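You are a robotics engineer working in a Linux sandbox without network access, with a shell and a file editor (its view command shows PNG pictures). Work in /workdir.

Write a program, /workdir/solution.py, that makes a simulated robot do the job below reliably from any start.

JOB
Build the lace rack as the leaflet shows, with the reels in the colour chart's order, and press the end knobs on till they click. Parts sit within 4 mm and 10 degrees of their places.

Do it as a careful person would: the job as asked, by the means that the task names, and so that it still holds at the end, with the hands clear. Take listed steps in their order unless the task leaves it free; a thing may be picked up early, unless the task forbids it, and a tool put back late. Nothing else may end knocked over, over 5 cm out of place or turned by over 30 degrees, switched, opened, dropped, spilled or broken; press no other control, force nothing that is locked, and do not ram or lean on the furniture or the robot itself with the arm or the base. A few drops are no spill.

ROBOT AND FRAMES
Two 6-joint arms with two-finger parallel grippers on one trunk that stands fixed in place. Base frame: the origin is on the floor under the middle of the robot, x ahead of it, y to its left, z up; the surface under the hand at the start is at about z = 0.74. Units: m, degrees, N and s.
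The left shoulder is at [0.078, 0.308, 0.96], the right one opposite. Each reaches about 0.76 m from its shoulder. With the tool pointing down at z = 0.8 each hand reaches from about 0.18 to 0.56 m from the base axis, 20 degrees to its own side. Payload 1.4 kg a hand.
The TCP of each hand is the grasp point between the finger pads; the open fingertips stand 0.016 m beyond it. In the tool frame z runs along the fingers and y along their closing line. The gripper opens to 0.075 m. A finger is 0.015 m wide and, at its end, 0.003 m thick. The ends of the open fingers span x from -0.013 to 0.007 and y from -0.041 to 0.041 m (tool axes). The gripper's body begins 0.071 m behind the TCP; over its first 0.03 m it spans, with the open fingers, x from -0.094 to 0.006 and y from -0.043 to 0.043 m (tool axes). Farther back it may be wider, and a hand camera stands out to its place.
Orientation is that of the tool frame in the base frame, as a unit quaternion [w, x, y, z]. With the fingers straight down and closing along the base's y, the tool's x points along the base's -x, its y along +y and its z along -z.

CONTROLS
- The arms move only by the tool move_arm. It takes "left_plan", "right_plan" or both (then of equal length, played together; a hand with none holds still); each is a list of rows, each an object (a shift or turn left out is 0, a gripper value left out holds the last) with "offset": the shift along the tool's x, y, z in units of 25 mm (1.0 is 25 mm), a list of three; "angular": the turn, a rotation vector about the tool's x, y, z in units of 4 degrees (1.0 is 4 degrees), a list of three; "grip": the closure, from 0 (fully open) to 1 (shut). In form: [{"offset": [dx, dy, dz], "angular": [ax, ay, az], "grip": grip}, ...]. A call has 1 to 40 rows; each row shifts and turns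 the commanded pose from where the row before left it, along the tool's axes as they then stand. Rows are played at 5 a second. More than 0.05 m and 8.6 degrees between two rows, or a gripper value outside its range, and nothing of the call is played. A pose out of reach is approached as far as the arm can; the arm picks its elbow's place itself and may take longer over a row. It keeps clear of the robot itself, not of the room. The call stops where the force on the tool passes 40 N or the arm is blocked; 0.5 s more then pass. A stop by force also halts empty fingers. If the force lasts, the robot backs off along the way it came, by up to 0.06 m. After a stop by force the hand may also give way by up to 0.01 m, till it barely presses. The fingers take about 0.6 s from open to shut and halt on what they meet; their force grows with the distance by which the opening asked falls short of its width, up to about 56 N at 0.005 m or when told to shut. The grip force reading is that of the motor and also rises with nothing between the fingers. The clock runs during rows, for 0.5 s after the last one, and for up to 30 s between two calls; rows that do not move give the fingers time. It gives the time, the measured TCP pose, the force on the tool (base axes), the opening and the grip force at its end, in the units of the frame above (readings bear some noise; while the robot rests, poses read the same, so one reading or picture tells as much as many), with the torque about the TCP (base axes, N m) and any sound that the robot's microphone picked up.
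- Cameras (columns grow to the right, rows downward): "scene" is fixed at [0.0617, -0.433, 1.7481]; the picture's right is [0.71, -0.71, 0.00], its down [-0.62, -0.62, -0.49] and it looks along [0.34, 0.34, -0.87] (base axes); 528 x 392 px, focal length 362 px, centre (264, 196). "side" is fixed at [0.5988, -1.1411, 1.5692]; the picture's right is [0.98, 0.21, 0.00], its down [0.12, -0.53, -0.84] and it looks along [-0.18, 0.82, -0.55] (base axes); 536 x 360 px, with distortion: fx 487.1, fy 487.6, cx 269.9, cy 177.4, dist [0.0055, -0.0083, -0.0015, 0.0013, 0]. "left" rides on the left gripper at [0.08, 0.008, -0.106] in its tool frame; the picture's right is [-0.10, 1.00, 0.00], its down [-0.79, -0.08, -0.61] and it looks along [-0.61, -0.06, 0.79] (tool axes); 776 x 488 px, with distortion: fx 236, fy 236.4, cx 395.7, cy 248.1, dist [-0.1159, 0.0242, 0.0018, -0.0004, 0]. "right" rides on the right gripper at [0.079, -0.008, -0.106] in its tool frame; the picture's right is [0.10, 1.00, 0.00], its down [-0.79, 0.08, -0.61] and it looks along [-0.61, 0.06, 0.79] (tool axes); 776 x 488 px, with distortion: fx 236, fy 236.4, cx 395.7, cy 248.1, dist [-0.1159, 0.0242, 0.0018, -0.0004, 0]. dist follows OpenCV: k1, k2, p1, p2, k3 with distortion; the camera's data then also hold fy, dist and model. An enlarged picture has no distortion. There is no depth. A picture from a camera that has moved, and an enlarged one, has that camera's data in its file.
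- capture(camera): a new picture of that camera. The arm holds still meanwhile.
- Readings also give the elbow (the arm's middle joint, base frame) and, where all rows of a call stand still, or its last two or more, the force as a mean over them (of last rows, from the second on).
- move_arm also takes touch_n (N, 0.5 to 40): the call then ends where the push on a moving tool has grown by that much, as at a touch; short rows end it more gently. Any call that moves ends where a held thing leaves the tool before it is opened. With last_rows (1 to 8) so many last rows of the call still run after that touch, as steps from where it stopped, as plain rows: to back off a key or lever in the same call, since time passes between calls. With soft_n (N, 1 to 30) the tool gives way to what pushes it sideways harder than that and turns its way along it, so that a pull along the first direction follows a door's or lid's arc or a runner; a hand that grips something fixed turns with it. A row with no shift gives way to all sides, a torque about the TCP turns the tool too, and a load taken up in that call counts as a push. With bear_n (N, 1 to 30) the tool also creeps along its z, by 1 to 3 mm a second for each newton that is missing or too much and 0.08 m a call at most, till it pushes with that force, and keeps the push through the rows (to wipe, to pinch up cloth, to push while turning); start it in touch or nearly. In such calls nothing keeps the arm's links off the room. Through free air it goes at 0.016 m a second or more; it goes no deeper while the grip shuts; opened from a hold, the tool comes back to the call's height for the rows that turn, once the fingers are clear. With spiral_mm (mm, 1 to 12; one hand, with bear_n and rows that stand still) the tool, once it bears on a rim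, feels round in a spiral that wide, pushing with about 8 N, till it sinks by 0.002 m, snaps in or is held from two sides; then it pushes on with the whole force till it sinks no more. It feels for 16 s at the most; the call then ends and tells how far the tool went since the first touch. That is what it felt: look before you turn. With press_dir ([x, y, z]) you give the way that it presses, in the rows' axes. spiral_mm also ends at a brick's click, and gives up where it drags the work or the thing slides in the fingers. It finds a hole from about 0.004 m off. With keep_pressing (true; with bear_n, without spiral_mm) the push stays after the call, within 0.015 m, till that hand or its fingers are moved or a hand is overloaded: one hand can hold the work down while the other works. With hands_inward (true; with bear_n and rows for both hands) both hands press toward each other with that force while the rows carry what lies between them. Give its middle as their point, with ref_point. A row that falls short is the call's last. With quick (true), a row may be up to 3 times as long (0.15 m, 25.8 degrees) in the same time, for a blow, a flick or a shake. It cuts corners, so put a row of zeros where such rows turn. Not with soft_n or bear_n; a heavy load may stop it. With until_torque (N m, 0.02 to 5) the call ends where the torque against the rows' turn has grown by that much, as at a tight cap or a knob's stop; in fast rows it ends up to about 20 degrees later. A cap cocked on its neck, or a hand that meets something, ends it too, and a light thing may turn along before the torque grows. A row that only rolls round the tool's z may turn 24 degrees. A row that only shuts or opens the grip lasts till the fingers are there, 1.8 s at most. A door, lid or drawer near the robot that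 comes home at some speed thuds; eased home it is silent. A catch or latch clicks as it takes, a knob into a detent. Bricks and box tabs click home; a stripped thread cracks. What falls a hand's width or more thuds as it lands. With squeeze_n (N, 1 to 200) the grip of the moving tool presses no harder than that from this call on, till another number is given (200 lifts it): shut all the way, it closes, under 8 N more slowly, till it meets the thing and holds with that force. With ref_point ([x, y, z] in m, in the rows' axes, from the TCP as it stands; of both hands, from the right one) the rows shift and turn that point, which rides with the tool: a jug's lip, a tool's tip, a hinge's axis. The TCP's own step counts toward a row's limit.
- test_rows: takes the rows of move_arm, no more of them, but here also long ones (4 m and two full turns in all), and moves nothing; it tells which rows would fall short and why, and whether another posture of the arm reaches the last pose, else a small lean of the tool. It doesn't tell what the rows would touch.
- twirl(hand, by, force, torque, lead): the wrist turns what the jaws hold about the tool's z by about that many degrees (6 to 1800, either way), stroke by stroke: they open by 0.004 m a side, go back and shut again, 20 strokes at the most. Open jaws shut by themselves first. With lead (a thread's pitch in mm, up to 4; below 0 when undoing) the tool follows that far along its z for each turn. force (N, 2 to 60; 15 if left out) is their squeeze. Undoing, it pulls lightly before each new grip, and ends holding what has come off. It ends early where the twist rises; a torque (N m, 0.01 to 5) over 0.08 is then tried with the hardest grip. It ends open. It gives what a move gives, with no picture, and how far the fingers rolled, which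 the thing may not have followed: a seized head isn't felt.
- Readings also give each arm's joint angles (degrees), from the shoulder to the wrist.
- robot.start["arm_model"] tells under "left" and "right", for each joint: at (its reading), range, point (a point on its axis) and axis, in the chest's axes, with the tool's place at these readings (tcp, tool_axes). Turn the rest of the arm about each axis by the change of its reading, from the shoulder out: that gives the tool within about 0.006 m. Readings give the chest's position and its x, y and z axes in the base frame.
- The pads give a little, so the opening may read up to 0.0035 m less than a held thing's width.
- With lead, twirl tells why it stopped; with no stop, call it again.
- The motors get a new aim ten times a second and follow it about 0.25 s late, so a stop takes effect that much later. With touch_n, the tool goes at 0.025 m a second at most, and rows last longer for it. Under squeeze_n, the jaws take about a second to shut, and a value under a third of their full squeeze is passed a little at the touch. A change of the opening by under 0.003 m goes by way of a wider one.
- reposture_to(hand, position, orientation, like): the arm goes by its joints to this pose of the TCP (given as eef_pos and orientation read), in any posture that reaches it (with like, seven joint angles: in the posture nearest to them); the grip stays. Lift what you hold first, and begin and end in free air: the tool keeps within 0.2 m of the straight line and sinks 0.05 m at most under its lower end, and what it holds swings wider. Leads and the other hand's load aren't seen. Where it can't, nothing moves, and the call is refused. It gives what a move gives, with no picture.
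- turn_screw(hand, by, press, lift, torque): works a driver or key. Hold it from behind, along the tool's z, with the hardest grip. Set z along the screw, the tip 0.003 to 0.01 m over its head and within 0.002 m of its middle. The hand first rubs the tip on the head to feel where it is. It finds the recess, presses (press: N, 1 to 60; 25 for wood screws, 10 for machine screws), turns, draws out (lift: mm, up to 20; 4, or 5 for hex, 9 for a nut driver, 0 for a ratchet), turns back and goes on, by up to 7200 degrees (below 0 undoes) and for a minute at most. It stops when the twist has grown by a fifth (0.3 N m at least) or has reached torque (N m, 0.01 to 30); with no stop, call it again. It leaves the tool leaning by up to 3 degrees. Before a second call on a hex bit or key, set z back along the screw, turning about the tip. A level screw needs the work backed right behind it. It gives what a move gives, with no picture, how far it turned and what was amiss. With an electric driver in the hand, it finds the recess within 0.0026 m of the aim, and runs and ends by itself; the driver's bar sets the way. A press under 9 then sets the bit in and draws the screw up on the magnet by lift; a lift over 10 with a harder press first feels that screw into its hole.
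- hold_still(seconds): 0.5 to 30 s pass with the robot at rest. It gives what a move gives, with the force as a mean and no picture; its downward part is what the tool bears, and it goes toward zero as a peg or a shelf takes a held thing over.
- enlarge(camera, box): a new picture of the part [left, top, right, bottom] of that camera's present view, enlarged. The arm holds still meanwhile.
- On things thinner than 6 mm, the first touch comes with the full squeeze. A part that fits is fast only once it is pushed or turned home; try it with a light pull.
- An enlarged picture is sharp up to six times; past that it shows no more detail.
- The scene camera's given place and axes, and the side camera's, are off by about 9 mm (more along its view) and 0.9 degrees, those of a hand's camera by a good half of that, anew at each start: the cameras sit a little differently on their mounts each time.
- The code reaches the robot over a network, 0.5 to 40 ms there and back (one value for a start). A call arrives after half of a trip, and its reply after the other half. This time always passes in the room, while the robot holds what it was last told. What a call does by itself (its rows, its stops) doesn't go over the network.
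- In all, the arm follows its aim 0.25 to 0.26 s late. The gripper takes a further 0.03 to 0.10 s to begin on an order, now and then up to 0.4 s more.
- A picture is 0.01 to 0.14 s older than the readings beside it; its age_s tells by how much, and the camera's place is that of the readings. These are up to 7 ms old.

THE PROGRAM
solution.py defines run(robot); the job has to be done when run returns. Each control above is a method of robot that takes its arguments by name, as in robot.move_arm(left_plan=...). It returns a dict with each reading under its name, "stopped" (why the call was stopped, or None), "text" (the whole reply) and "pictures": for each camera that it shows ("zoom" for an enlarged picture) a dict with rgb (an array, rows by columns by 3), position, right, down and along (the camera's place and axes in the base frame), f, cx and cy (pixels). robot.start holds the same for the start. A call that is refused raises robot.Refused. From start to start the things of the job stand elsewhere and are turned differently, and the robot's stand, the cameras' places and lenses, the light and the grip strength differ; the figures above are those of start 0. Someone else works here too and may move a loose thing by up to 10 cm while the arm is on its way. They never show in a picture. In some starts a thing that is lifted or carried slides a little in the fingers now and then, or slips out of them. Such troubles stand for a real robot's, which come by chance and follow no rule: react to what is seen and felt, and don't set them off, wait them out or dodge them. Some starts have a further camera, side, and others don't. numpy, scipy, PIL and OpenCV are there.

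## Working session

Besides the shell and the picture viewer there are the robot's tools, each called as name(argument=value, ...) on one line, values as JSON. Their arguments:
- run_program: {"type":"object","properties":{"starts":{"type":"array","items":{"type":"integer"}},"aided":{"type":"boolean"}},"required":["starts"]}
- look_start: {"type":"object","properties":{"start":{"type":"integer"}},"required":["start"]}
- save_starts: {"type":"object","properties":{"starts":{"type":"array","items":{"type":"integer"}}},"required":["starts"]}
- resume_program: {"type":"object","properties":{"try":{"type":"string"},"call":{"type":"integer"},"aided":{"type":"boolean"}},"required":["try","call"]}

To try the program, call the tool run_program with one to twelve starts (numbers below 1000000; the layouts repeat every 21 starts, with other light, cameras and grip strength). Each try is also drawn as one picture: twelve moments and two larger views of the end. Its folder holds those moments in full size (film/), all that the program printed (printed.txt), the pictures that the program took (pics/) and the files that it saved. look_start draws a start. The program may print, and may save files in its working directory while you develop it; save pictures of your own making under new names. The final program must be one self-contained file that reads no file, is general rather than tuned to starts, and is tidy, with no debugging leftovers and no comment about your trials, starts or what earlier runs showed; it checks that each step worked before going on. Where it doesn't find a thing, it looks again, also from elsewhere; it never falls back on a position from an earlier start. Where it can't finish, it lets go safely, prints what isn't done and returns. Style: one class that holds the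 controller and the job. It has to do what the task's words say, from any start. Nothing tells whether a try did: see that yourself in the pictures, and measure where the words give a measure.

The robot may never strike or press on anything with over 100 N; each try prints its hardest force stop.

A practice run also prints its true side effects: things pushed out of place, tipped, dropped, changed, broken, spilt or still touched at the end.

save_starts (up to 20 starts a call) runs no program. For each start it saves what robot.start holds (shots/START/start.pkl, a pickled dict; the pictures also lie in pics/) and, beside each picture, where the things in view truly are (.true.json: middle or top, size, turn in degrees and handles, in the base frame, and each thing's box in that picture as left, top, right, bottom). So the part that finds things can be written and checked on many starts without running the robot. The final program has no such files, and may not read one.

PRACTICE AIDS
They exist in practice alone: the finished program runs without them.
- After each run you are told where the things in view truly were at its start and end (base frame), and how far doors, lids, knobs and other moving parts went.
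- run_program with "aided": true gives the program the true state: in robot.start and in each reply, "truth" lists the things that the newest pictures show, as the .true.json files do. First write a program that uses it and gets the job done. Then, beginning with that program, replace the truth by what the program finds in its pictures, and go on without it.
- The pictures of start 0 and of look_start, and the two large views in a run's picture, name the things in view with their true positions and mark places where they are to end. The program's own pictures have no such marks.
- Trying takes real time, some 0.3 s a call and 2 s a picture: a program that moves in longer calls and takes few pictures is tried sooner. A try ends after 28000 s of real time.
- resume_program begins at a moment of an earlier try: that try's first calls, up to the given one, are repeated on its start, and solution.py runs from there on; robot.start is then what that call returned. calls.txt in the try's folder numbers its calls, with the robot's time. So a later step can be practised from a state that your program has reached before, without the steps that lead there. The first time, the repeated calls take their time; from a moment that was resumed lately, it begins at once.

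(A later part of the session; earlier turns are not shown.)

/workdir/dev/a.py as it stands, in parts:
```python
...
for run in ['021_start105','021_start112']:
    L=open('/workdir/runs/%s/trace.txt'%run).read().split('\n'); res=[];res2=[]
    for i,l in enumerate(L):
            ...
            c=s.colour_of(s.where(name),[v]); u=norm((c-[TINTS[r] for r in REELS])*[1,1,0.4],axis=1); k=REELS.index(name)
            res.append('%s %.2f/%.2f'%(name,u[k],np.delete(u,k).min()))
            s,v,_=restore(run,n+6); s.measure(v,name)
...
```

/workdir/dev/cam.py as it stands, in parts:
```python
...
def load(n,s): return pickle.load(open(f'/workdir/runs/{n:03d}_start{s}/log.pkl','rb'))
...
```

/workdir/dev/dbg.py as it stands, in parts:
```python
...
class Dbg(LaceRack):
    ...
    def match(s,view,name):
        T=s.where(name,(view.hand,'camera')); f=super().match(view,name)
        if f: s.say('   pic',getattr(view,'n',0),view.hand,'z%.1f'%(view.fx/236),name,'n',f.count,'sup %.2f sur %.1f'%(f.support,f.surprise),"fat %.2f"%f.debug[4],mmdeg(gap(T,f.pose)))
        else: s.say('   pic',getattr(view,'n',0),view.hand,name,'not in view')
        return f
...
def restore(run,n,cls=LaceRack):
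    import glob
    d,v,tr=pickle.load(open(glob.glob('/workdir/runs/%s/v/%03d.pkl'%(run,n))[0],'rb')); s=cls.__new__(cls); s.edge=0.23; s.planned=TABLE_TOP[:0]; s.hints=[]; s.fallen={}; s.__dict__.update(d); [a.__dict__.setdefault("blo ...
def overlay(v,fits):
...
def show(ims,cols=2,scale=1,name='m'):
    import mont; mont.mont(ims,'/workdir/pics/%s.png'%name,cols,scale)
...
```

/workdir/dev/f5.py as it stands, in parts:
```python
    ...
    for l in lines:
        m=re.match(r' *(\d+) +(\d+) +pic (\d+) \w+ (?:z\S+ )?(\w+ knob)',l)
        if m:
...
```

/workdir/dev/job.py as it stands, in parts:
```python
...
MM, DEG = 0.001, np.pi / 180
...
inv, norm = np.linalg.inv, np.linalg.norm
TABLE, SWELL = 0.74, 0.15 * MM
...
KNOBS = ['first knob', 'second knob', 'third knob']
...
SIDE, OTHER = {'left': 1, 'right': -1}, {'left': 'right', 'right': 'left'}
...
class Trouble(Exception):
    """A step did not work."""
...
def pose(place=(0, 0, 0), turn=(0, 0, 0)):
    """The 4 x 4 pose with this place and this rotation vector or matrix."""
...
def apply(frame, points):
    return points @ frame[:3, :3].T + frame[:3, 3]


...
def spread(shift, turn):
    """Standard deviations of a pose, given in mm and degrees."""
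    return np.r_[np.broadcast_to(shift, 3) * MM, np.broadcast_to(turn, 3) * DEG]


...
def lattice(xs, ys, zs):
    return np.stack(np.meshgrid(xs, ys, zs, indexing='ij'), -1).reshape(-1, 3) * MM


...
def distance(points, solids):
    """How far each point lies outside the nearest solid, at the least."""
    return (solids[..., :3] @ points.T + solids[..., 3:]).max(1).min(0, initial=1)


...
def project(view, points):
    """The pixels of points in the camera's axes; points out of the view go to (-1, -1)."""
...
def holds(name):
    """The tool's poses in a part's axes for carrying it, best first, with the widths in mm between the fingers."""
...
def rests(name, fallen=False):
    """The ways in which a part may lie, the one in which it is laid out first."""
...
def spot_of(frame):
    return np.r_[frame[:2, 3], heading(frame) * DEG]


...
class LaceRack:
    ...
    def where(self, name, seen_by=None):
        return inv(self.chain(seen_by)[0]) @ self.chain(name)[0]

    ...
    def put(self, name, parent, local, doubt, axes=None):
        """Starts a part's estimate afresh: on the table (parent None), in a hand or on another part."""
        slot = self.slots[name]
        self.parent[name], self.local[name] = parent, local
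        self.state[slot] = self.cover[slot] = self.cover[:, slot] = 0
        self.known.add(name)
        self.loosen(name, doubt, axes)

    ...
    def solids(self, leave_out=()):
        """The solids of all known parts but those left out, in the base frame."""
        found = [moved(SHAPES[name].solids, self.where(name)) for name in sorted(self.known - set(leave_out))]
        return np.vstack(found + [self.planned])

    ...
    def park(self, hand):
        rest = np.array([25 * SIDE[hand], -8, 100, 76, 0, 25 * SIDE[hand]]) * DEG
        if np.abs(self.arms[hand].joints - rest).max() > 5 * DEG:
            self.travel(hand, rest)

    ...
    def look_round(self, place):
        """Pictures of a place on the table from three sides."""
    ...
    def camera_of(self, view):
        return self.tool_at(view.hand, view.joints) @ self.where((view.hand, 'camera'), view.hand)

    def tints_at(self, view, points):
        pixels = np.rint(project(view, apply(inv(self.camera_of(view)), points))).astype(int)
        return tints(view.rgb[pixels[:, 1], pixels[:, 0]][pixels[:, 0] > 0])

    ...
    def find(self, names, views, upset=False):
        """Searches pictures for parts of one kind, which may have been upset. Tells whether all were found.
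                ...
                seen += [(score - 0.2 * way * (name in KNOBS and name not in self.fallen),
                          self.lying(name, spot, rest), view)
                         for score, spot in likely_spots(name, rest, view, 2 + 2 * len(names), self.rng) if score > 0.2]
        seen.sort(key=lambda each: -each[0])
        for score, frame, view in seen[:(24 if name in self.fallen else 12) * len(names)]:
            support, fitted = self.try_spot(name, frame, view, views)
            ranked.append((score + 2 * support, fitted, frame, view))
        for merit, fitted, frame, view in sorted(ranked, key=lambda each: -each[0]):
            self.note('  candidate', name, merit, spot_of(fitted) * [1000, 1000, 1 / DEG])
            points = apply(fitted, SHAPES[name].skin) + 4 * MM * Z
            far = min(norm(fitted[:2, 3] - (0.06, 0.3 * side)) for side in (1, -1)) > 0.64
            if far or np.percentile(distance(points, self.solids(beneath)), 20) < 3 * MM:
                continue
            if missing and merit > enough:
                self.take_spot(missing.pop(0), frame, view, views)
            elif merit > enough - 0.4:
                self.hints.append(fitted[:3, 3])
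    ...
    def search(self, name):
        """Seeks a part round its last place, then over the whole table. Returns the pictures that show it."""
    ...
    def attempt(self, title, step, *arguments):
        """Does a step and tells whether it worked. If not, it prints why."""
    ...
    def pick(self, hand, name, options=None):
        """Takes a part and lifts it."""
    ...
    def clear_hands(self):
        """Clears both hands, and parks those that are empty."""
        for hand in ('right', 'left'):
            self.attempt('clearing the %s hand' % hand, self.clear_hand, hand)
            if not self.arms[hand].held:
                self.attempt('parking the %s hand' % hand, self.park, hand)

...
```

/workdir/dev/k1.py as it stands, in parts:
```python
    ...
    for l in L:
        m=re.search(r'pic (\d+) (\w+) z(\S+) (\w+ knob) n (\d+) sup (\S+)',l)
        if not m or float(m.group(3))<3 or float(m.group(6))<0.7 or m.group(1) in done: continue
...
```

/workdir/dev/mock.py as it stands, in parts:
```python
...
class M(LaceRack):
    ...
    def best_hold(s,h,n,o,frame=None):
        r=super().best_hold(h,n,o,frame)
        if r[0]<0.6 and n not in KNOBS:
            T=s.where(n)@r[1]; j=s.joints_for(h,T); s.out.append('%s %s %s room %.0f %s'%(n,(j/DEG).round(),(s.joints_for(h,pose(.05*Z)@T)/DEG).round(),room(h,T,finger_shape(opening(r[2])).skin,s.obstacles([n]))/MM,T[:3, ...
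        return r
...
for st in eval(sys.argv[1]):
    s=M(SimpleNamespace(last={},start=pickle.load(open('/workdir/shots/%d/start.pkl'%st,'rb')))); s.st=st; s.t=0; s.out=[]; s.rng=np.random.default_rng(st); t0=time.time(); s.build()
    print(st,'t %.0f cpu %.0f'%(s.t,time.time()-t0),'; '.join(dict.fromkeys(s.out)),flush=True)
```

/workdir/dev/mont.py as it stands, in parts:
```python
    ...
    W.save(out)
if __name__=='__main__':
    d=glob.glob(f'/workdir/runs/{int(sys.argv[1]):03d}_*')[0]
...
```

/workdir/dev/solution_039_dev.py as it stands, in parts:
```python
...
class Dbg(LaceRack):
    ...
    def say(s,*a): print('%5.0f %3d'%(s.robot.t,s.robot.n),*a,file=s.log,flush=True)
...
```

```bash
cd /workdir/dev; cat > shade.txt <<'E'

class Reh(Dbg):
    def plant(s, name, wish):
        hand = max(SIDE, key=lambda hand: s.best_hold(hand, name, holds(name))[0])
        s.park(OTHER[hand])
        places = lattice(np.arange(max(182, s.edge/MM+8), 216, 5), np.arange(-200, 200, 15), [TABLE / MM])
        places = places[distance(places + 3 * MM * Z, s.solids([name,'deck'])) > 30 * MM]
        places = places[np.argsort(norm((places[:, :2] - wish)*[5,1], axis=1))][:25]
        for place in places:
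            frame = pose(place) @ rests(name)[0]
            for option in holds(name)[:6]:
                if s.best_hold(hand,name,[option],frame)[0]>0.25 and s.best_hold(hand,name,[option])[0]>0.25:
                    s.pick(hand,name,[option]); s.say('PLANT',name,place/MM)
                    s.attempt('set',s.set_down,hand,frame); s.clear_hands(); s.say('PLANTED',name,s.where(name)[:3,3]/MM)
                    return frame
        raise Trouble('no planting place')
    def rehearse(s, name, wish):
        if name not in s.known: return
        frame = s.plant(name, wish)
        s.put(name, None, pose((0.085,-0.025,0)) @ frame, spread(1,1)); s.known.discard(name)
        s.say('SEARCH',name)
        if s.attempt('search', s.search, name): s.say('FOUND',name,s.where(name)[:3,3]/MM)
        else:
            s.say('ROUND',name); s.find([name], s.look_round(frame[:3,3]), upset=True)
            s.put(name,None,frame,spread(3,1))
    def build(s):
        s.attempt('survey', s.survey)
        for name,wish in zip(KNOBS,((0.186,-0.066),(0.19,0.08))):
            s.attempt(name, s.rehearse, name, wish); s.clear_hands()
def run(robot):
    s=Reh(robot)
    try: s.build()
    except Exception: s.say('CRASH',traceback.format_exc()); print(traceback.format_exc()[-600:])
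    raise SystemError('rehearsal only')
E
cat > g2.py <<'E'
import sys; sys.argv=['x','()']
exec(open('mock.py').read())
t=open('shade.txt').read(); exec(t[:t.index('def run')].replace('Reh(Dbg)','Reh(M)'))
Reh.say=lambda s,*a:print(*a); Reh.search=lambda s,n:s.known.add(n)
for st in (17,18,1,2,7,8,9,10,16,19):
    s=Reh(SimpleNamespace(last={},Refused=KeyError,start=pickle.load(open('/workdir/shots/%d/start.pkl'%st,'rb')))); s.st=st; s.t=0; s.out=[]; s.step=''; t0=time.time(); s.build(); print(st,s.t,time.time()-t0,s.out)
E
PYTHONPATH=.:$PYTHONPATH timeout 500 python3 g2.py | grep -v "FOUND\|SEARCH\|PLANTED"
```

```text
PLANT first knob [ 208. -155.  740.]
PLANT second knob [208. 190. 740.]
17 55.80000000000001 1.5949866771697998 [':park lee -3']
PLANT first knob [208. -65. 740.]
PLANT second knob [208.  85. 740.]
18 56.00000000000001 1.1051735877990723 [':PICK 0.69', ':withdraw lee 1', ':park lee 1']
PLANT first knob [208. -65. 740.]
PLANT second knob [208.  85. 740.]
1 68.80000000000001 1.2493677139282227 [':PICK 0.69']
PLANT first knob [208. -65. 740.]
PLANT second knob [208.  85. 740.]
2 56.20000000000001 0.9020102024078369 [':park lee -3', ':PICK 0.65', ':withdraw lee 1', ':park lee 1']
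PLANT first knob [208. -65. 740.]
PLANT second knob [208.  85. 740.]
7 64.2 1.2627384662628174 [':park lee 1', ':PICK 0.68', ':withdraw lee 1', ':park lee 1']
PLANT first knob [208. -65. 740.]
PLANT second knob [208.  85. 740.]
8 67.4 1.1413359642028809 [':PICK 0.63', ':withdraw lee 1', ':park lee 1']
PLANT first knob [208. -65. 740.]
PLANT second knob [208.  85. 740.]
9 57.80000000000001 1.095745325088501 [':park lee -1', ':PICK 0.69']
PLANT first knob [208. -65. 740.]
PLANT second knob [208.  85. 740.]
10 59.20000000000001 1.0655393600463867 [':PICK 0.64', ':withdraw lee 1', ':park lee 1']
PLANT first knob [208. -65. 740.]
PLANT second knob [208.  85. 740.]
16 62.60000000000001 1.3177263736724854 [':PICK 0.69', ':withdraw lee 1', ':park lee 1']
PLANT first knob [208. -65. 740.]
PLANT second knob [208.  85. 740.]
19 67.4 1.6368815898895264 [':PICK 0.69', ':withdraw lee 1', ':park lee 1']
```

```bash
cd /workdir/dev; sed -i 's/np.arange(max(182, s.edge\/MM+8), 216, 5)/np.arange(186, 216, 5)/' shade.txt; sed -i 's/for st in (17,18.*/for st in (11,13,17):/' g2.py; PYTHONPATH=.:$PYTHONPATH timeout 500 python3 g2.py | grep -v "FOUND\|SEARCH\|PLANTED"; grep -h " edge " ../runs/02[234]_*/trace.txt /dev/null -H | sed 's/.*start//' | awk -F'[/ ]+' '{print $1%21, $NF}' | sort -n | tr '\n' ';'
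```

```text
PLANT first knob [186. -65. 740.]
PLANT second knob [191.  85. 740.]
11 55.20000000000001 1.9255328178405762 []
PLANT first knob [186. -65. 740.]
PLANT second knob [191.  85. 740.]
13 62.80000000000001 1.9554345607757568 []
PLANT first knob [ 186. -155.  740.]
PLANT second knob [191.  85. 740.]
17 55.2 1.3780226707458496 [':park lee -3']
0 0.2350;0 0.2350;1 0.1900;1 0.1950;2 0.2050;2 0.2050;2 0.2100;3 0.2000;4 0.2400;5 0.2400;6 0.2450;6 0.2450;7 0.1850;8 0.1850;8 0.1900;9 0.1850;9 0.1850;9 0.1850;10 0.2300;10 0.2300;11 0.2150;11 0.2150;11 0.2150;12 0.2900;12 0.2900;13 0.2050;13 0.2050;14 0.1900;14 0.1900;15 0.2400;16 0.2400;17 0.2000;17 0.2000;18 0.2400;19 0.2500;19 0.2500;
```

```bash
cd /workdir/dev; sed -i "s/^        s.attempt('survey', s.survey)/        s.attempt('survey', s.survey)\n        if distance(np.array([[.186,-.065,.743]]), s.solids(['deck']))[0]<.03: s.attempt('base', s.place_base); s.clear_hands()/; /raise SystemError/d" shade.txt; echo "    raise SystemError('rehearsal only, not a fallback')" >> shade.txt; python3 build.py dev; cat shade.txt >> ../solution.py; python3 -m py_compile ../solution.py; tail -12 ../solution.py
```

```text
            s.say('ROUND',name); s.find([name], s.look_round(frame[:3,3]), upset=True)
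            s.put(name,None,frame,spread(3,1))
    def build(s):
        s.attempt('survey', s.survey)
        if distance(np.array([[.186,-.065,.743]]), s.solids(['deck']))[0]<.03: s.attempt('base', s.place_base); s.clear_hands()
        for name,wish in zip(KNOBS,((0.186,-0.066),(0.19,0.08))):
            s.attempt(name, s.rehearse, name, wish); s.clear_hands()
def run(robot):
    s=Reh(robot)
    try: s.build()
    except Exception: s.say('CRASH',traceback.format_exc()); print(traceback.format_exc()[-600:])
    raise SystemError('rehearsal only, not a fallback')
```

run_program(starts=[269,263,265,248,242,244], aided=true)

```text
start 269: the program crashed; ended at 138 s after 84 calls; force stops 0; side effects: none; picture: runs/040_start269/film.png
truly, at the start (base frame, m): rack base middle [0.308, 0.006, 0.757], turned 174.0 degrees; stepped upright middle [0.402, 0.48, 0.824], turned -109.0 degrees; brass rod middle [0.41, 0.267, 0.764], turned -15.0 degrees; lace reel middle [0.474, -0.3, 0.776], turned 90.0 degrees; lace reel middle [0.466, -0.41, 0.776], turned 90.0 degrees; lace reel middle [0.294, -0.287, 0.776], turned 92.0 degrees; lace reel middle [0.286, -0.396, 0.776], turned 90.0 degrees; brass rod middle [0.464, 0.253, 0.764], turned 165.0 degrees; lace reel middle [0.29, -0.342, 0.776], turned 90.0 degrees; lace reel middle [0.388, -0.239, 0.776], turned 90.0 degrees; lace reel middle [0.38, -0.348, 0.776], turned 90.0 degrees; lace reel middle [0.376, -0.403, 0.776], turned 90.0 degrees; brass rod middle [0.516, 0.24, 0.764], turned -15.0 degrees; lace reel middle [0.299, -0.232, 0.776], turned 90.0 degrees; lace reel middle [0.47, -0.355, 0.776], turned 90.0 degrees; lace reel middle [0.384, -0.294, 0.776], turned 90.0 degrees
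truly, at the end (base frame, m): rack base middle [0.401, 0.008, 0.757], turned -108.0 degrees; stepped upright middle [0.402, 0.48, 0.824], turned -109.0 degrees; brass rod middle [0.41, 0.267, 0.764], turned -15.0 degrees; lace reel middle [0.474, -0.3, 0.776], turned 90.0 degrees; lace reel middle [0.466, -0.41, 0.776], turned 90.0 degrees; lace reel middle [0.294, -0.287, 0.776], turned 92.0 degrees; lace reel middle [0.286, -0.396, 0.776], turned 90.0 degrees; brass rod middle [0.464, 0.253, 0.764], turned 165.0 degrees; lace reel middle [0.29, -0.342, 0.776], turned 90.0 degrees; lace reel middle [0.388, -0.239, 0.776], turned 90.0 degrees; lace reel middle [0.38, -0.348, 0.776], turned 90.0 degrees; lace reel middle [0.376, -0.403, 0.776], turned 90.0 degrees; brass rod middle [0.516, 0.24, 0.764], turned -15.0 degrees; lace reel middle [0.299, -0.232, 0.776], turned 90.0 degrees; lace reel middle [0.47, -0.355, 0.776], turned 90.0 degrees; lace reel middle [0.384, -0.294, 0.776], turned 90.0 degrees
first knob: the first knob is not where it was
Traceback (most recent call last):
  File "solution.py", line 2130, in run
    raise SystemError('rehearsal only, not a fallback')
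SystemError: rehearsal only, not a fallback

start 263: the program crashed; ended at 402 s after 234 calls; force stops 0; side effects: none; picture: runs/040_start263/film.png
truly, at the start (base frame, m): rack base middle [0.388, 0.07, 0.757], turned 110.0 degrees; stepped upright middle [0.36, 0.482, 0.824], turned -123.0 degrees; brass rod middle [0.397, 0.328, 0.764], turned 0.0 degrees; lace reel middle [0.443, -0.244, 0.776], turned 90.0 degrees; lace reel middle [0.446, -0.354, 0.776], turned 90.0 degrees; lace reel middle [0.263, -0.249, 0.776], turned 90.0 degrees; lace reel middle [0.266, -0.359, 0.776], turned 90.0 degrees; brass rod middle [0.453, 0.328, 0.764], turned -180.0 degrees; lace reel middle [0.265, -0.304, 0.776], turned 90.0 degrees; lace reel middle [0.351, -0.192, 0.776], turned 90.0 degrees; lace reel middle [0.355, -0.302, 0.776], turned 90.0 degrees; lace reel middle [0.356, -0.357, 0.776], turned 90.0 degrees; brass rod middle [0.507, 0.327, 0.764], turned 0.0 degrees; lace reel middle [0.261, -0.194, 0.776], turned 90.0 degrees; lace reel middle [0.445, -0.299, 0.776], turned 90.0 degrees; lace reel middle [0.353, -0.247, 0.776], turned 90.0 degrees
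truly, at the end (base frame, m): rack base middle [0.388, 0.07, 0.757], turned 110.0 degrees; stepped upright middle [0.36, 0.482, 0.824], turned -123.0 degrees; brass rod middle [0.397, 0.328, 0.764], turned 0.0 degrees; lace reel middle [0.443, -0.244, 0.776], turned 90.0 degrees; lace reel middle [0.446, -0.354, 0.776], turned 90.0 degrees; lace reel middle [0.263, -0.249, 0.776], turned 90.0 degrees; lace reel middle [0.266, -0.359, 0.776], turned 90.0 degrees; brass rod middle [0.453, 0.328, 0.764], turned -180.0 degrees; lace reel middle [0.265, -0.304, 0.776], turned 90.0 degrees; lace reel middle [0.351, -0.192, 0.776], turned 90.0 degrees; lace reel middle [0.355, -0.302, 0.776], turned 90.0 degrees; lace reel middle [0.356, -0.357, 0.776], turned 90.0 degrees; brass rod middle [0.507, 0.327, 0.764], turned 0.0 degrees; lace reel middle [0.261, -0.194, 0.776], turned 90.0 degrees; lace reel middle [0.445, -0.299, 0.776], turned 90.0 degrees; lace reel middle [0.353, -0.247, 0.776], turned 90.0 degrees
search: the first knob is nowhere to be seen
search: the second knob is nowhere to be seen
Traceback (most recent call last):
  File "solution.py", line 2130, in run
    raise SystemError('rehearsal only, not a fallback')
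SystemError: rehearsal only, not a fallback

start 265: the program crashed; ended at 215 s after 126 calls; force stops 0; side effects: none; picture: runs/040_start265/film.png
truly, at the start (base frame, m): rack base middle [0.398, 0.073, 0.757], turned -50.0 degrees; stepped upright middle [0.445, 0.477, 0.824], turned -97.0 degrees; brass rod middle [0.349, 0.336, 0.764], turned -1.0 degrees; lace reel middle [0.444, -0.195, 0.776], turned 90.0 degrees; lace reel middle [0.49, -0.295, 0.776], turned 90.0 degrees; lace reel middle [0.28, -0.269, 0.776], turned 90.0 degrees; lace reel middle [0.326, -0.369, 0.776], turned 90.0 degrees; brass rod middle [0.405, 0.336, 0.764], turned 180.0 degrees; lace reel middle [0.303, -0.319, 0.776], turned 90.0 degrees; lace reel middle [0.34, -0.182, 0.776], turned 90.0 degrees; lace reel middle [0.385, -0.282, 0.776], turned 90.0 degrees; lace reel middle [0.408, -0.332, 0.776], turned 90.0 degrees; brass rod middle [0.459, 0.335, 0.764], turned -1.0 degrees; lace reel middle [0.258, -0.219, 0.776], turned 90.0 degrees; lace reel middle [0.467, -0.245, 0.776], turned 90.0 degrees; lace reel middle [0.362, -0.232, 0.776], turned 90.0 degrees
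truly, at the end (base frame, m): rack base middle [0.398, 0.073, 0.757], turned -50.0 degrees; stepped upright middle [0.445, 0.477, 0.824], turned -97.0 degrees; brass rod middle [0.349, 0.336, 0.764], turned -1.0 degrees; lace reel middle [0.444, -0.195, 0.776], turned 90.0 degrees; lace reel middle [0.49, -0.295, 0.776], turned 90.0 degrees; lace reel middle [0.28, -0.269, 0.776], turned 90.0 degrees; lace reel middle [0.326, -0.369, 0.776], turned 90.0 degrees; brass rod middle [0.405, 0.336, 0.764], turned 180.0 degrees; lace reel middle [0.303, -0.319, 0.776], turned 90.0 degrees; lace reel middle [0.34, -0.182, 0.776], turned 90.0 degrees; lace reel middle [0.385, -0.282, 0.776], turned 90.0 degrees; lace reel middle [0.408, -0.332, 0.776], turned 90.0 degrees; brass rod middle [0.459, 0.335, 0.764], turned -1.0 degrees; lace reel middle [0.258, -0.219, 0.776], turned 90.0 degrees; lace reel middle [0.467, -0.245, 0.776], turned 90.0 degrees; lace reel middle [0.362, -0.232, 0.776], turned 90.0 degrees
Traceback (most recent call last):
  File "solution.py", line 2130, in run
    raise SystemError('rehearsal only, not a fallback')
SystemError: rehearsal only, not a fallback

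start 248: the program crashed; ended at 170 s after 101 calls; force stops 0; side effects: none; picture: runs/040_start248/film.png
truly, at the start (base frame, m): rack base middle [0.308, 0.006, 0.757], turned 174.0 degrees; stepped upright middle [0.402, 0.48, 0.824], turned -109.0 degrees; brass rod middle [0.41, 0.267, 0.764], turned -15.0 degrees; lace reel middle [0.474, -0.3, 0.776], turned 90.0 degrees; lace reel middle [0.466, -0.41, 0.776], turned 90.0 degrees; lace reel middle [0.294, -0.287, 0.776], turned 92.0 degrees; lace reel middle [0.286, -0.396, 0.776], turned 90.0 degrees; brass rod middle [0.464, 0.253, 0.764], turned 165.0 degrees; lace reel middle [0.29, -0.342, 0.776], turned 90.0 degrees; lace reel middle [0.388, -0.239, 0.776], turned 90.0 degrees; lace reel middle [0.38, -0.348, 0.776], turned 90.0 degrees; lace reel middle [0.376, -0.403, 0.776], turned 90.0 degrees; brass rod middle [0.516, 0.24, 0.764], turned -15.0 degrees; lace reel middle [0.299, -0.232, 0.776], turned 90.0 degrees; lace reel middle [0.47, -0.355, 0.776], turned 90.0 degrees; lace reel middle [0.384, -0.294, 0.776], turned 90.0 degrees
truly, at the end (base frame, m): rack base middle [0.396, -0.007, 0.757], turned -112.0 degrees; stepped upright middle [0.402, 0.48, 0.824], turned -109.0 degrees; brass rod middle [0.41, 0.267, 0.764], turned -15.0 degrees; lace reel middle [0.474, -0.3, 0.776], turned 90.0 degrees; lace reel middle [0.466, -0.41, 0.776], turned 90.0 degrees; lace reel middle [0.294, -0.287, 0.776], turned 92.0 degrees; lace reel middle [0.286, -0.396, 0.776], turned 90.0 degrees; brass rod middle [0.464, 0.253, 0.764], turned 165.0 degrees; lace reel middle [0.29, -0.342, 0.776], turned 90.0 degrees; lace reel middle [0.388, -0.239, 0.776], turned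 90.0 degrees; lace reel middle [0.38, -0.348, 0.776], turned 90.0 degrees; lace reel middle [0.376, -0.403, 0.776], turned 90.0 degrees; brass rod middle [0.516, 0.24, 0.764], turned -15.0 degrees; lace reel middle [0.299, -0.232, 0.776], turned 90.0 degrees; lace reel middle [0.47, -0.355, 0.776], turned 90.0 degrees; lace reel middle [0.384, -0.294, 0.776], turned 90.0 degrees
Traceback (most recent call last):
  File "solution.py", line 2130, in run
    raise SystemError('rehearsal only, not a fallback')
SystemError: rehearsal only, not a fallback

start 242: the program crashed; ended at 228 s after 138 calls; force stops 0; side effects: none; picture: runs/040_start242/film.png
truly, at the start (base frame, m): rack base middle [0.388, 0.07, 0.757], turned 110.0 degrees; stepped upright middle [0.36, 0.482, 0.824], turned -123.0 degrees; brass rod middle [0.397, 0.328, 0.764], turned 0.0 degrees; lace reel middle [0.443, -0.244, 0.776], turned 90.0 degrees; lace reel middle [0.446, -0.354, 0.776], turned 90.0 degrees; lace reel middle [0.263, -0.249, 0.776], turned 90.0 degrees; lace reel middle [0.266, -0.359, 0.776], turned 90.0 degrees; brass rod middle [0.453, 0.328, 0.764], turned -180.0 degrees; lace reel middle [0.265, -0.304, 0.776], turned 90.0 degrees; lace reel middle [0.351, -0.192, 0.776], turned 90.0 degrees; lace reel middle [0.355, -0.302, 0.776], turned 90.0 degrees; lace reel middle [0.356, -0.357, 0.776], turned 90.0 degrees; brass rod middle [0.507, 0.327, 0.764], turned 0.0 degrees; lace reel middle [0.261, -0.194, 0.776], turned 90.0 degrees; lace reel middle [0.445, -0.299, 0.776], turned 90.0 degrees; lace reel middle [0.353, -0.247, 0.776], turned 90.0 degrees
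truly, at the end (base frame, m): rack base middle [0.388, 0.07, 0.757], turned 110.0 degrees; stepped upright middle [0.36, 0.482, 0.824], turned -123.0 degrees; brass rod middle [0.397, 0.328, 0.764], turned 0.0 degrees; lace reel middle [0.443, -0.244, 0.776], turned 90.0 degrees; lace reel middle [0.446, -0.354, 0.776], turned 90.0 degrees; lace reel middle [0.263, -0.249, 0.776], turned 90.0 degrees; lace reel middle [0.266, -0.359, 0.776], turned 90.0 degrees; brass rod middle [0.453, 0.328, 0.764], turned -180.0 degrees; lace reel middle [0.265, -0.304, 0.776], turned 90.0 degrees; lace reel middle [0.351, -0.192, 0.776], turned 90.0 degrees; lace reel middle [0.355, -0.302, 0.776], turned 90.0 degrees; lace reel middle [0.356, -0.357, 0.776], turned 90.0 degrees; brass rod middle [0.507, 0.327, 0.764], turned 0.0 degrees; lace reel middle [0.261, -0.194, 0.776], turned 90.0 degrees; lace reel middle [0.445, -0.299, 0.776], turned 90.0 degrees; lace reel middle [0.353, -0.247, 0.776], turned 90.0 degrees
first knob: the first knob is not where it was
search: the second knob is nowhere to be seen
Traceback (most recent call last):
  File "solution.py", line 2130, in run
    raise SystemError('rehearsal only, not a fallback')
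SystemError: rehearsal only, not a fallback

start 244: the program crashed; ended at 188 s after 108 calls; force stops 0; side effects: none; picture: runs/040_start244/film.png
truly, at the start (base frame, m): rack base middle [0.398, 0.073, 0.757], turned -50.0 degrees; stepped upright middle [0.445, 0.477, 0.824], turned -97.0 degrees; brass rod middle [0.349, 0.336, 0.764], turned -1.0 degrees; lace reel middle [0.444, -0.195, 0.776], turned 90.0 degrees; lace reel middle [0.49, -0.295, 0.776], turned 90.0 degrees; lace reel middle [0.28, -0.269, 0.776], turned 90.0 degrees; lace reel middle [0.326, -0.369, 0.776], turned 90.0 degrees; brass rod middle [0.405, 0.336, 0.764], turned 180.0 degrees; lace reel middle [0.303, -0.319, 0.776], turned 90.0 degrees; lace reel middle [0.34, -0.182, 0.776], turned 90.0 degrees; lace reel middle [0.385, -0.282, 0.776], turned 90.0 degrees; lace reel middle [0.408, -0.332, 0.776], turned 90.0 degrees; brass rod middle [0.459, 0.335, 0.764], turned -1.0 degrees; lace reel middle [0.258, -0.219, 0.776], turned 90.0 degrees; lace reel middle [0.467, -0.245, 0.776], turned 90.0 degrees; lace reel middle [0.362, -0.232, 0.776], turned 90.0 degrees
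truly, at the end (base frame, m): rack base middle [0.398, 0.073, 0.757], turned -50.0 degrees; stepped upright middle [0.445, 0.477, 0.824], turned -97.0 degrees; brass rod middle [0.349, 0.336, 0.764], turned -1.0 degrees; lace reel middle [0.444, -0.195, 0.776], turned 90.0 degrees; lace reel middle [0.49, -0.295, 0.776], turned 90.0 degrees; lace reel middle [0.28, -0.269, 0.776], turned 90.0 degrees; lace reel middle [0.326, -0.369, 0.776], turned 90.0 degrees; brass rod middle [0.405, 0.336, 0.764], turned 180.0 degrees; lace reel middle [0.303, -0.319, 0.776], turned 90.0 degrees; lace reel middle [0.34, -0.182, 0.776], turned 90.0 degrees; lace reel middle [0.385, -0.282, 0.776], turned 90.0 degrees; lace reel middle [0.408, -0.332, 0.776], turned 90.0 degrees; brass rod middle [0.459, 0.335, 0.764], turned -1.0 degrees; lace reel middle [0.258, -0.219, 0.776], turned 90.0 degrees; lace reel middle [0.467, -0.245, 0.776], turned 90.0 degrees; lace reel middle [0.362, -0.232, 0.776], turned 90.0 degrees
Traceback (most recent call last):
  File "solution.py", line 2130, in run
    raise SystemError('rehearsal only, not a fallback')
SystemError: rehearsal only, not a fallback
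```

```bash
cd /workdir/dev; cp solution_039_final.py ../solution.py; for r in ../runs/040_*; do echo == $r; grep -n "PLANT\|SEARCH\|FOUND\|ROUND\|TROUBLE\|BAD\|WIDER" $r/trace.txt | cut -c1-110; done
cat > seq.py <<'E'
from dbg import *
import sys
run=sys.argv[1]; ims=[]
for n in eval(sys.argv[2]):
    v=restore(run,n)[1]; im=cv2.resize(v.rgb,(776,488)); cv2.putText(im,str(n),(5,25),0,.8,(255,0,0),2); ims.append(im)
show(ims,int(sys.argv[3]) if len(sys.argv)>3 else 2,float(sys.argv[4]) if len(sys.argv)>4 else 1,'m3')
E
```

```text
== ../runs/040_start242
351:   71  45   LOOK WIDER first knob
354:   71  46 TROUBLE first knob the first knob is not where it was
361:   87  57 PLANT second knob [191.  85. 740.]
366:  101  66 PLANTED second knob [193.   85.1 750.5]
367:  101  66 SEARCH second knob
648:  212 130 TROUBLE search the second knob is nowhere to be seen
649:  212 130 ROUND second knob
== ../runs/040_start244
329:   62  39 PLANT first knob [186. -65. 740.]
334:   84  48 PLANTED first knob [189.2 -65.3 750.5]
335:   84  48 SEARCH first knob
487:  146  82 FOUND first knob [189.8 -65.5 750.5]
494:  158  91 PLANT second knob [191.  85. 740.]
499:  172 100 PLANTED second knob [195.4  85.4 750.5]
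500:  172 100 SEARCH second knob
543:  188 108 FOUND second knob [194.7  84.8 750.5]
== ../runs/040_start248
340:   97  58 PLANT first knob [186. -65. 740.]
345:  114  67 PLANTED first knob [189.  -63.7 750.5]
346:  114  67 SEARCH first knob
388:  129  75 FOUND first knob [190.4 -61.1 750.5]
395:  140  84 PLANT second knob [191.  85. 740.]
400:  155  93 PLANTED second knob [193.1  86.6 750.5]
401:  155  93 SEARCH second knob
440:  170 101 FOUND second knob [191.9  85.3 750.5]
== ../runs/040_start263
345:   61  39 PLANT first knob [186. -65. 740.]
357:   77  48 PLANTED first knob [188.4 -65.5 750.5]
358:   77  48 SEARCH first knob
766:  217 128 TROUBLE search the first knob is nowhere to be seen
767:  217 128 ROUND first knob
817:  245 145 PLANT second knob [191.  85. 740.]
829:  259 154 PLANTED second knob [193.2  85.6 750.5]
830:  259 154 SEARCH second knob
1189:  386 226 TROUBLE search the second knob is nowhere to be seen
1190:  386 226 ROUND second knob
== ../runs/040_start265
327:   61  39 PLANT first knob [186. -65. 740.]
332:   83  48 PLANTED first knob [189.3 -63.8 750.5]
333:   83  48 SEARCH first knob
553:  173 100 FOUND first knob [190.8 -64.1 750.5]
560:  185 109 PLANT second knob [191.  85. 740.]
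565:  200 118 PLANTED second knob [193.7  85.  750.5]
566:  200 118 SEARCH second knob
609:  215 126 FOUND second knob [192.8  83.6 750.5]
== ../runs/040_start269
342:   93  55   LOOK WIDER first knob
345:   93  56 TROUBLE first knob the first knob is not where it was
352:  108  67 PLANT second knob [191.  85. 740.]
357:  124  76 PLANTED second knob [193.5  86.3 750.5]
358:  124  76 SEARCH second knob
402:  138  84 FOUND second knob [261.1 270.  750.5]
```

```bash
cd /workdir/dev; cat > shd.py <<'E'
from dbg import *
import re,os
def cases():
    out=[]
    for run in sorted(os.listdir('/workdir/runs')):
        if not run.startswith(('040','041')): continue
        P=None; on=False; pics=set(); prev=False; lastcall=None
        for l in open('/workdir/runs/%s/trace.txt'%run):
            if 'PLANTED' in l: P=np.array([float(x) for x in re.findall(r'-?\d+\.\d*',l)])*MM; name=re.search(r'\w+ knob',l)[0]
            if 'SEARCH' in l: on=True
            if 'PLANT ' in l: on=False
            m=re.match(r' *(\d+) +(\d+) +pic (\d+) \w+ (?:z\S+ )?(\w+ knob)',l)
            if m:
                if m[2]!=lastcall: pics=set()
                lastcall=m[2]; pics.add(int(m[3]))
            c='candidate' in l
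            if c and not prev and pics and on: out.append((run,name,P,sorted(pics)))
            prev=c
    return out
if __name__=='__main__':
    ims=[]; seen=set()
    for run,name,P,pics in cases():
        print(run,name,pics)
        if (run,name) in seen: continue
        seen.add((run,name)); s=restore(run,max(pics))[0]
        for n in pics[:3]:
            v=restore(run,n)[1]; px=project(v,apply(inv(s.camera_of(v)),P[None]))[0].astype(int)
            big=np.pad(v.rgb,((40,40),(40,40),(0,0))); im=cv2.resize(big[px[1]+5:px[1]+75,px[0]+5:px[0]+75],(210,210),interpolation=cv2.INTER_CUBIC)
            t=s.tints_at(v,P+lattice((-4,0,4),(-4,0,4),[0])); g=s.tints_at(v,P+lattice((0,),(-35,-30,30,35),[-10]))
            if len(t) and len(g): print('   ',n,(np.median(t,0)-s.arms[v.hand].table)*100,(np.median(g,0)-s.arms[v.hand].table)*100,px)
            cv2.putText(im,'%s %d'%(run[-3:],n),(2,14),0,.5,(255,0,0),1); ims.append(im)
    show(ims,6)
E
PYTHONPATH=.:$PYTHONPATH python3 shd.py
```

```text
040_start242 second knob [29, 30, 31]
    29 [  16.7  -13.6 -146.3] [ -4.6  -2.  -96.5] [342 167]
    30 [  10.9   -9.5 -141.6] [ -4.6  -1.4 -93.3] [360 119]
    31 [  -7.9   14.8 -110.7] [  -7.9   14.6 -110.7] [419 112]
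040_start242 second knob [32, 33, 34, 35]
040_start242 second knob [36, 37, 38]
040_start242 second knob [39, 40, 41, 42]
040_start242 second knob [43, 44, 45]
040_start242 second knob [46, 47, 48, 49]
040_start242 second knob [50, 51, 52, 53]
040_start242 second knob [54, 55, 56]
040_start244 first knob [22, 23, 24]
    22 [  17.8   -8.3 -133.7] [ -1.4  -2.1 -83.8] [408 108]
    23 [  16.5  -14.5 -128.7] [ -2.   -1.2 -82.2] [447 145]
    24 [  17.3   -3.5 -105.7] [ -1.4  -0.4 -88.9] [439 194]
040_start244 first knob [25, 26, 27, 28]
040_start244 first knob [29, 30, 31]
040_start244 first knob [32, 33, 34]
040_start244 first knob [32, 33, 34]
040_start244 second knob [40, 41, 42]
    40 [ 23.9 -10.1 -81.8] [ -0.8   3.8 -35.7] [341 160]
    41 [ 18.7  -3.8 -56.8] [ -1.2   3.1 -39.3] [362 106]
    42 [ 23.3 -12.6 -80. ] [ -1.2   3.1 -38.1] [420 100]
040_start244 second knob [40, 41, 42]
040_start248 first knob [25, 26, 27]
    25 [  16.9  -10.3 -115. ] [ -2.4  -2.3 -76.3] [412 104]
    26 [  19.1  -14.5 -108.3] [ -3.8  -3.  -74.2] [452 146]
    27 [ 19.1 -13.8 -99.1] [ -3.1  -2.1 -73.7] [441 192]
040_start248 first knob [25, 26, 27]
040_start248 second knob [33, 34, 35]
    33 [ 14.5  -4.6 -69.3] [ -2.5   2.1 -24.5] [343 164]
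    34 [ 14.   -2.  -82.1] [ -4.1  -0.8 -57.8] [362 117]
    35 [ 19.4 -13.  -89.1] [ -3.7  -0.7 -50.3] [421 106]
040_start248 second knob [33, 34, 35]
040_start263 first knob [22, 23, 24]
    22 [  -7.3   17.  -108.3] [  -8.1   15.3 -109.2] [405 112]
    23 [   9.    -4.8 -137.5] [ -2.8  -2.6 -84.1] [444 148]
    24 [  12.    -8.6 -142.5] [ -2.7  -1.1 -84.8] [436 195]
040_start263 first knob [25, 26, 27, 28]
040_start263 first knob [29, 30, 31]
040_start263 first knob [32, 33, 34]
040_start263 first knob [35, 36, 37, 38]
040_start263 first knob [39, 40, 41]
040_start263 first knob [42, 43, 44]
040_start263 first knob [45, 46, 47, 48]
040_start263 first knob [49, 50, 51, 52]
040_start263 first knob [53, 54, 55]
040_start263 second knob [61, 62, 63]
    61 [  14.3  -13.4 -123.1] [ -3.7  -2.7 -78.8] [339 168]
    62 [  14.   -12.2 -140.8] [ -4.2  -3.3 -89.8] [357 117]
    63 [  -8.1   14.3 -101.3] [  -9.    14.  -102.5] [413 110]
040_start263 second knob [64, 65, 66, 67]
040_start263 second knob [68, 69, 70]
040_start263 second knob [71, 72, 73, 74]
040_start263 second knob [75, 76, 77]
040_start263 second knob [78, 79, 80]
040_start263 second knob [81, 82, 83, 84]
040_start263 second knob [85, 86, 87, 88]
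040_start263 second knob [89, 90, 91]
040_start265 first knob [22, 23, 24]
    22 [  15.1   -9.9 -124.9] [ -1.3  -3.3 -76.4] [408 107]
    23 [  13.8   -9.3 -127.1] [ -2.8  -2.7 -82.6] [444 145]
    24 [  18.1   -9.7 -104.2] [ -1.3  -1.1 -72.7] [436 194]
040_start265 first knob [25, 26, 27, 28]
040_start265 first knob [29, 30, 31]
040_start265 first knob [32, 33, 34]
040_start265 first knob [35, 36, 37]
040_start265 first knob [38, 39, 40, 41]
040_start265 first knob [38, 39, 40, 41]
040_start265 second knob [47, 48, 49]
    47 [ 18.8  -9.8 -85.5] [  0.9   2.8 -41.7] [344 162]
    48 [ 19.6  -7.8 -67.5] [ -2.    0.  -58.8] [367 110]
    49 [ 23.4 -14.  -72.3] [ -1.2   0.9 -48.6] [423 101]
040_start265 second knob [47, 48, 49]
040_start269 second knob [28, 29, 30]
    28 [ 17.2 -10.3 -93. ] [ -2.3   0.7 -55.6] [342 164]
    29 [ 19.6  -6.2 -83.2] [ -2.6  -0.2 -65.4] [363 115]
    30 [ 23.2 -15.1 -97.5] [ -2.1  -1.7 -68.7] [418 106]
040_start269 second knob [28, 29, 30]
```

View /workdir/pics/m.png

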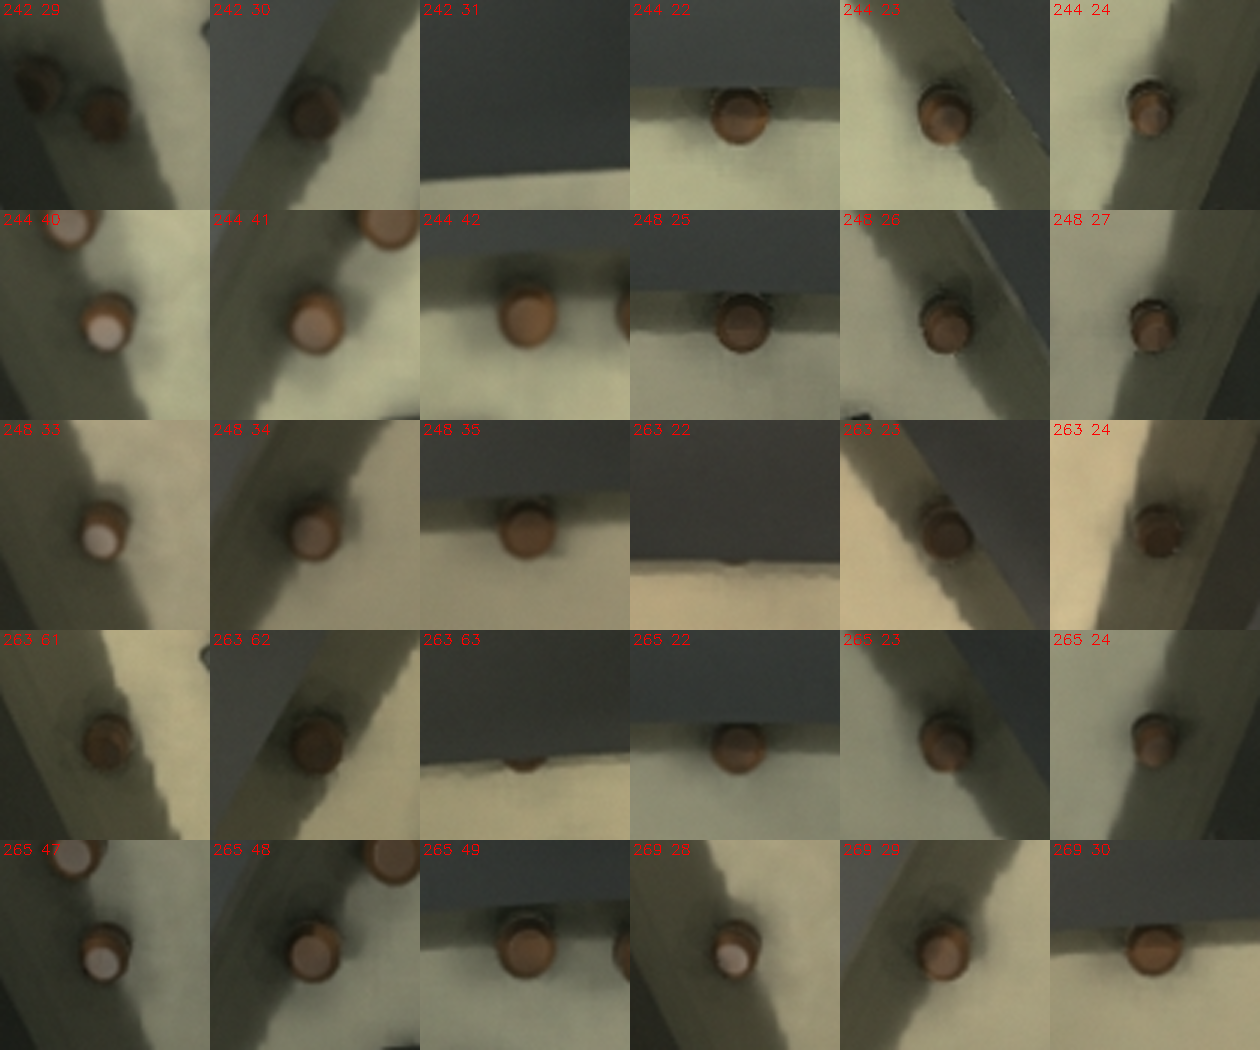

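```bash
cd /workdir/dev; cat > g3.py <<'E'
from shd import *
import sys
class O(LaceRack):
    def note(s,*w):
        if w[0]=='  candidate': s.c.append(w)
    def try_spot(s,*a,**k):
        r=super().try_spot(*a,**k); s.sup[tuple(spot_of(r[1])[:2].round(5)*1000)]=r[0]; return r
def sup(s,w): return min(s.sup.items(),key=lambda kv:norm(np.array(kv[0])-w[3][:2]))[1]
done=set()
for i,(run,name,P,pics) in enumerate(c for c in cases() if c[0][-3:] in sys.argv[1]):
    if (run,pics[0]) in done: continue
    done.add((run,pics[0]))
    s=restore(run,max(pics),O)[0]; s.c=[]; s.sup={}
    views=[restore(run,n)[1] for n in pics]
    ok=s.find([name],views,upset=True)
    tr=[w for w in s.c if norm(w[3][:2]-P[:2]/MM)<20]; fa=[w for w in s.c if norm(w[3][:2]-P[:2]/MM)>=20]
    print(run[-3:],pics,views[0].hand,ok,(s.where(name)[:2,3]-P[:2]).round(3)/MM if ok else '','T',*['%.2f/%.2f'%(w[2],sup(s,w)) for w in tr[:2]],'F',*['%.2f/%.2f(%d,%d)'%(w[2],sup(s,w),*w[3][:2]) for w in fa[:2]],'hints',len(s.hints),flush=True)
E
export PYTHONPATH=.:$PYTHONPATH; (python3 g3.py 242,244,248,269 > /tmp/a & python3 g3.py 263,265 > /tmp/b; wait); cat /tmp/a /tmp/b
```

```text
242 [29, 30, 31] left False  T 1.10/0.45 0.72/0.36 F 1.82/0.66(464,432) 1.16/0.45(467,429) hints 0
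242 [32, 33, 34, 35] left False  T F 1.73/0.59(194,354) 1.69/0.59(194,354) hints 2
242 [36, 37, 38] left False  T F 1.48/0.48(192,356) 1.23/0.48(279,539) hints 1
242 [39, 40, 41, 42] right False  T 1.36/0.53 F 1.49/0.47(633,-72) 1.48/0.55(639,-73) hints 2
242 [43, 44, 45] right False  T F 1.34/0.39(612,303) 1.32/0.35(648,-68) hints 0
242 [46, 47, 48, 49] left False  T F 1.81/0.63(193,354) 1.77/0.63(193,354) hints 2
242 [50, 51, 52, 53] right False  T F 1.38/0.50(711,-198) 1.36/0.39(712,-185) hints 0
242 [54, 55, 56] left False  T 1.02/0.35 0.95/0.34 F 0.99/0.46(193,354) 0.98/0.35(377,381) hints 0
244 [22, 23, 24] right False  T 1.77/0.60 1.73/0.60 F 1.71/0.75(201,135) 1.32/0.41(650,-116) hints 3
244 [25, 26, 27, 28] left False  T 1.61/0.57 1.59/0.57 F 1.64/0.52(652,235) 1.62/0.50(655,235) hints 5
244 [29, 30, 31] left False  T F 1.52/0.50(609,236) 1.40/0.42(659,199) hints 1
244 [32, 33, 34] right True [ 1. -0.] T 2.09/0.75 2.08/0.74 F 1.42/0.57(197,133) 1.40/0.59(197,133) hints 0
244 [40, 41, 42] left True [-1. -1.] T 1.94/0.64 1.88/0.63 F 1.74/0.69(197,131) 1.43/0.43(608,237) hints 0
248 [25, 26, 27] right True [1. 3.] T 1.94/0.68 1.93/0.68 F 1.21/0.40(603,-252) 1.05/0.39(266,-203) hints 0
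248 [33, 34, 35] left True [-1. -1.] T 1.87/0.64 1.87/0.65 F 1.66/0.62(188,-67) 1.60/0.62(188,-67) hints 0
269 [28, 29, 30] left True [ 68. 184.] T 1.91/0.65 1.90/0.65 F 2.14/0.72(261,269) 2.13/0.72(261,269) hints 3
263 [22, 23, 24] right False  T 0.88/0.34 0.76/0.38 F 1.41/0.45(655,-95) 1.37/0.64(316,-389) hints 0
263 [25, 26, 27, 28] left False  T F 1.57/0.52(654,299) 1.53/0.52(653,299) hints 5
263 [29, 30, 31] left False  T F 1.58/0.49(674,424) 1.55/0.51(696,303) hints 4
263 [32, 33, 34] left False  T F 1.57/0.53(612,292) 1.41/0.41(606,294) hints 1
263 [35, 36, 37, 38] right False  T 1.47/0.56 F 1.60/0.50(632,-72) 1.58/0.60(717,-191) hints 3
263 [39, 40, 41] right False  T F 1.44/0.41(641,-68) 1.43/0.38(720,-193) hints 0
263 [42, 43, 44] right False  T 0.79/0.40 F 1.26/0.40(455,-155) 1.13/0.33(396,-159) hints 0
263 [45, 46, 47, 48] left False  T F 1.59/0.48(660,278) 1.45/0.47(616,292) hints 1
263 [49, 50, 51, 52] right False  T F 1.55/0.56(715,-182) 1.32/0.47(633,-64) hints 0
263 [53, 54, 55] right False  T F 1.29/0.53(421,-161) 1.19/0.49(235,-167) hints 0
263 [61, 62, 63] left False  T 1.08/0.34 0.96/0.35 F 1.23/0.39(379,371) 1.14/0.43(518,270) hints 0
263 [64, 65, 66, 67] left False  T F 1.56/0.52(652,299) 1.55/0.52(652,299) hints 3
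263 [68, 69, 70] left False  T F 1.56/0.51(604,293) 1.44/0.45(612,273) hints 1
263 [71, 72, 73, 74] right False  T 1.54/0.59 F 1.57/0.59(712,-193) 1.54/0.50(631,-71) hints 2
263 [75, 76, 77] right False  T F 1.36/0.39(633,-73) 1.35/0.38(723,-191) hints 0
263 [78, 79, 80] left False  T 1.41/0.49 1.32/0.48 F 1.14/0.47(188,-69) 1.06/0.35(446,416) hints 0
263 [81, 82, 83, 84] left False  T 1.57/0.59 F 1.47/0.47(667,278) 1.46/0.48(614,293) hints 3
263 [85, 86, 87, 88] right False  T F 1.67/0.62(719,-192) 1.66/0.61(714,-194) hints 0
263 [89, 90, 91] left False  T 1.43/0.49 1.31/0.50 F 1.04/0.35(382,384) 0.87/0.37(379,390) hints 0
265 [22, 23, 24] right False  T 1.73/0.57 1.68/0.57 F 1.33/0.40(658,-111) 1.13/0.41(650,-116) hints 3
265 [25, 26, 27, 28] left False  T 1.79/0.64 1.78/0.65 F 1.62/0.54(652,235) 1.52/0.51(608,237) hints 6
265 [29, 30, 31] right False  T 1.84/0.66 1.80/0.66 F 1.16/0.38(434,-105) 1.06/0.42(436,-106) hints 3
265 [32, 33, 34] left False  T F 1.54/0.52(608,236) 1.52/0.48(602,238) hints 2
265 [35, 36, 37] left False  T F 1.60/0.52(610,237) 1.42/0.46(680,365) hints 1
265 [38, 39, 40, 41] right True [ 2. -0.] T 1.95/0.71 1.84/0.71 F 1.66/0.49(774,-252) 1.65/0.50(774,-252) hints 0
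265 [47, 48, 49] left True [-1. -1.] T 2.01/0.69 2.01/0.69 F 1.79/0.77(198,131) 1.11/0.45(464,199) hints 0
```

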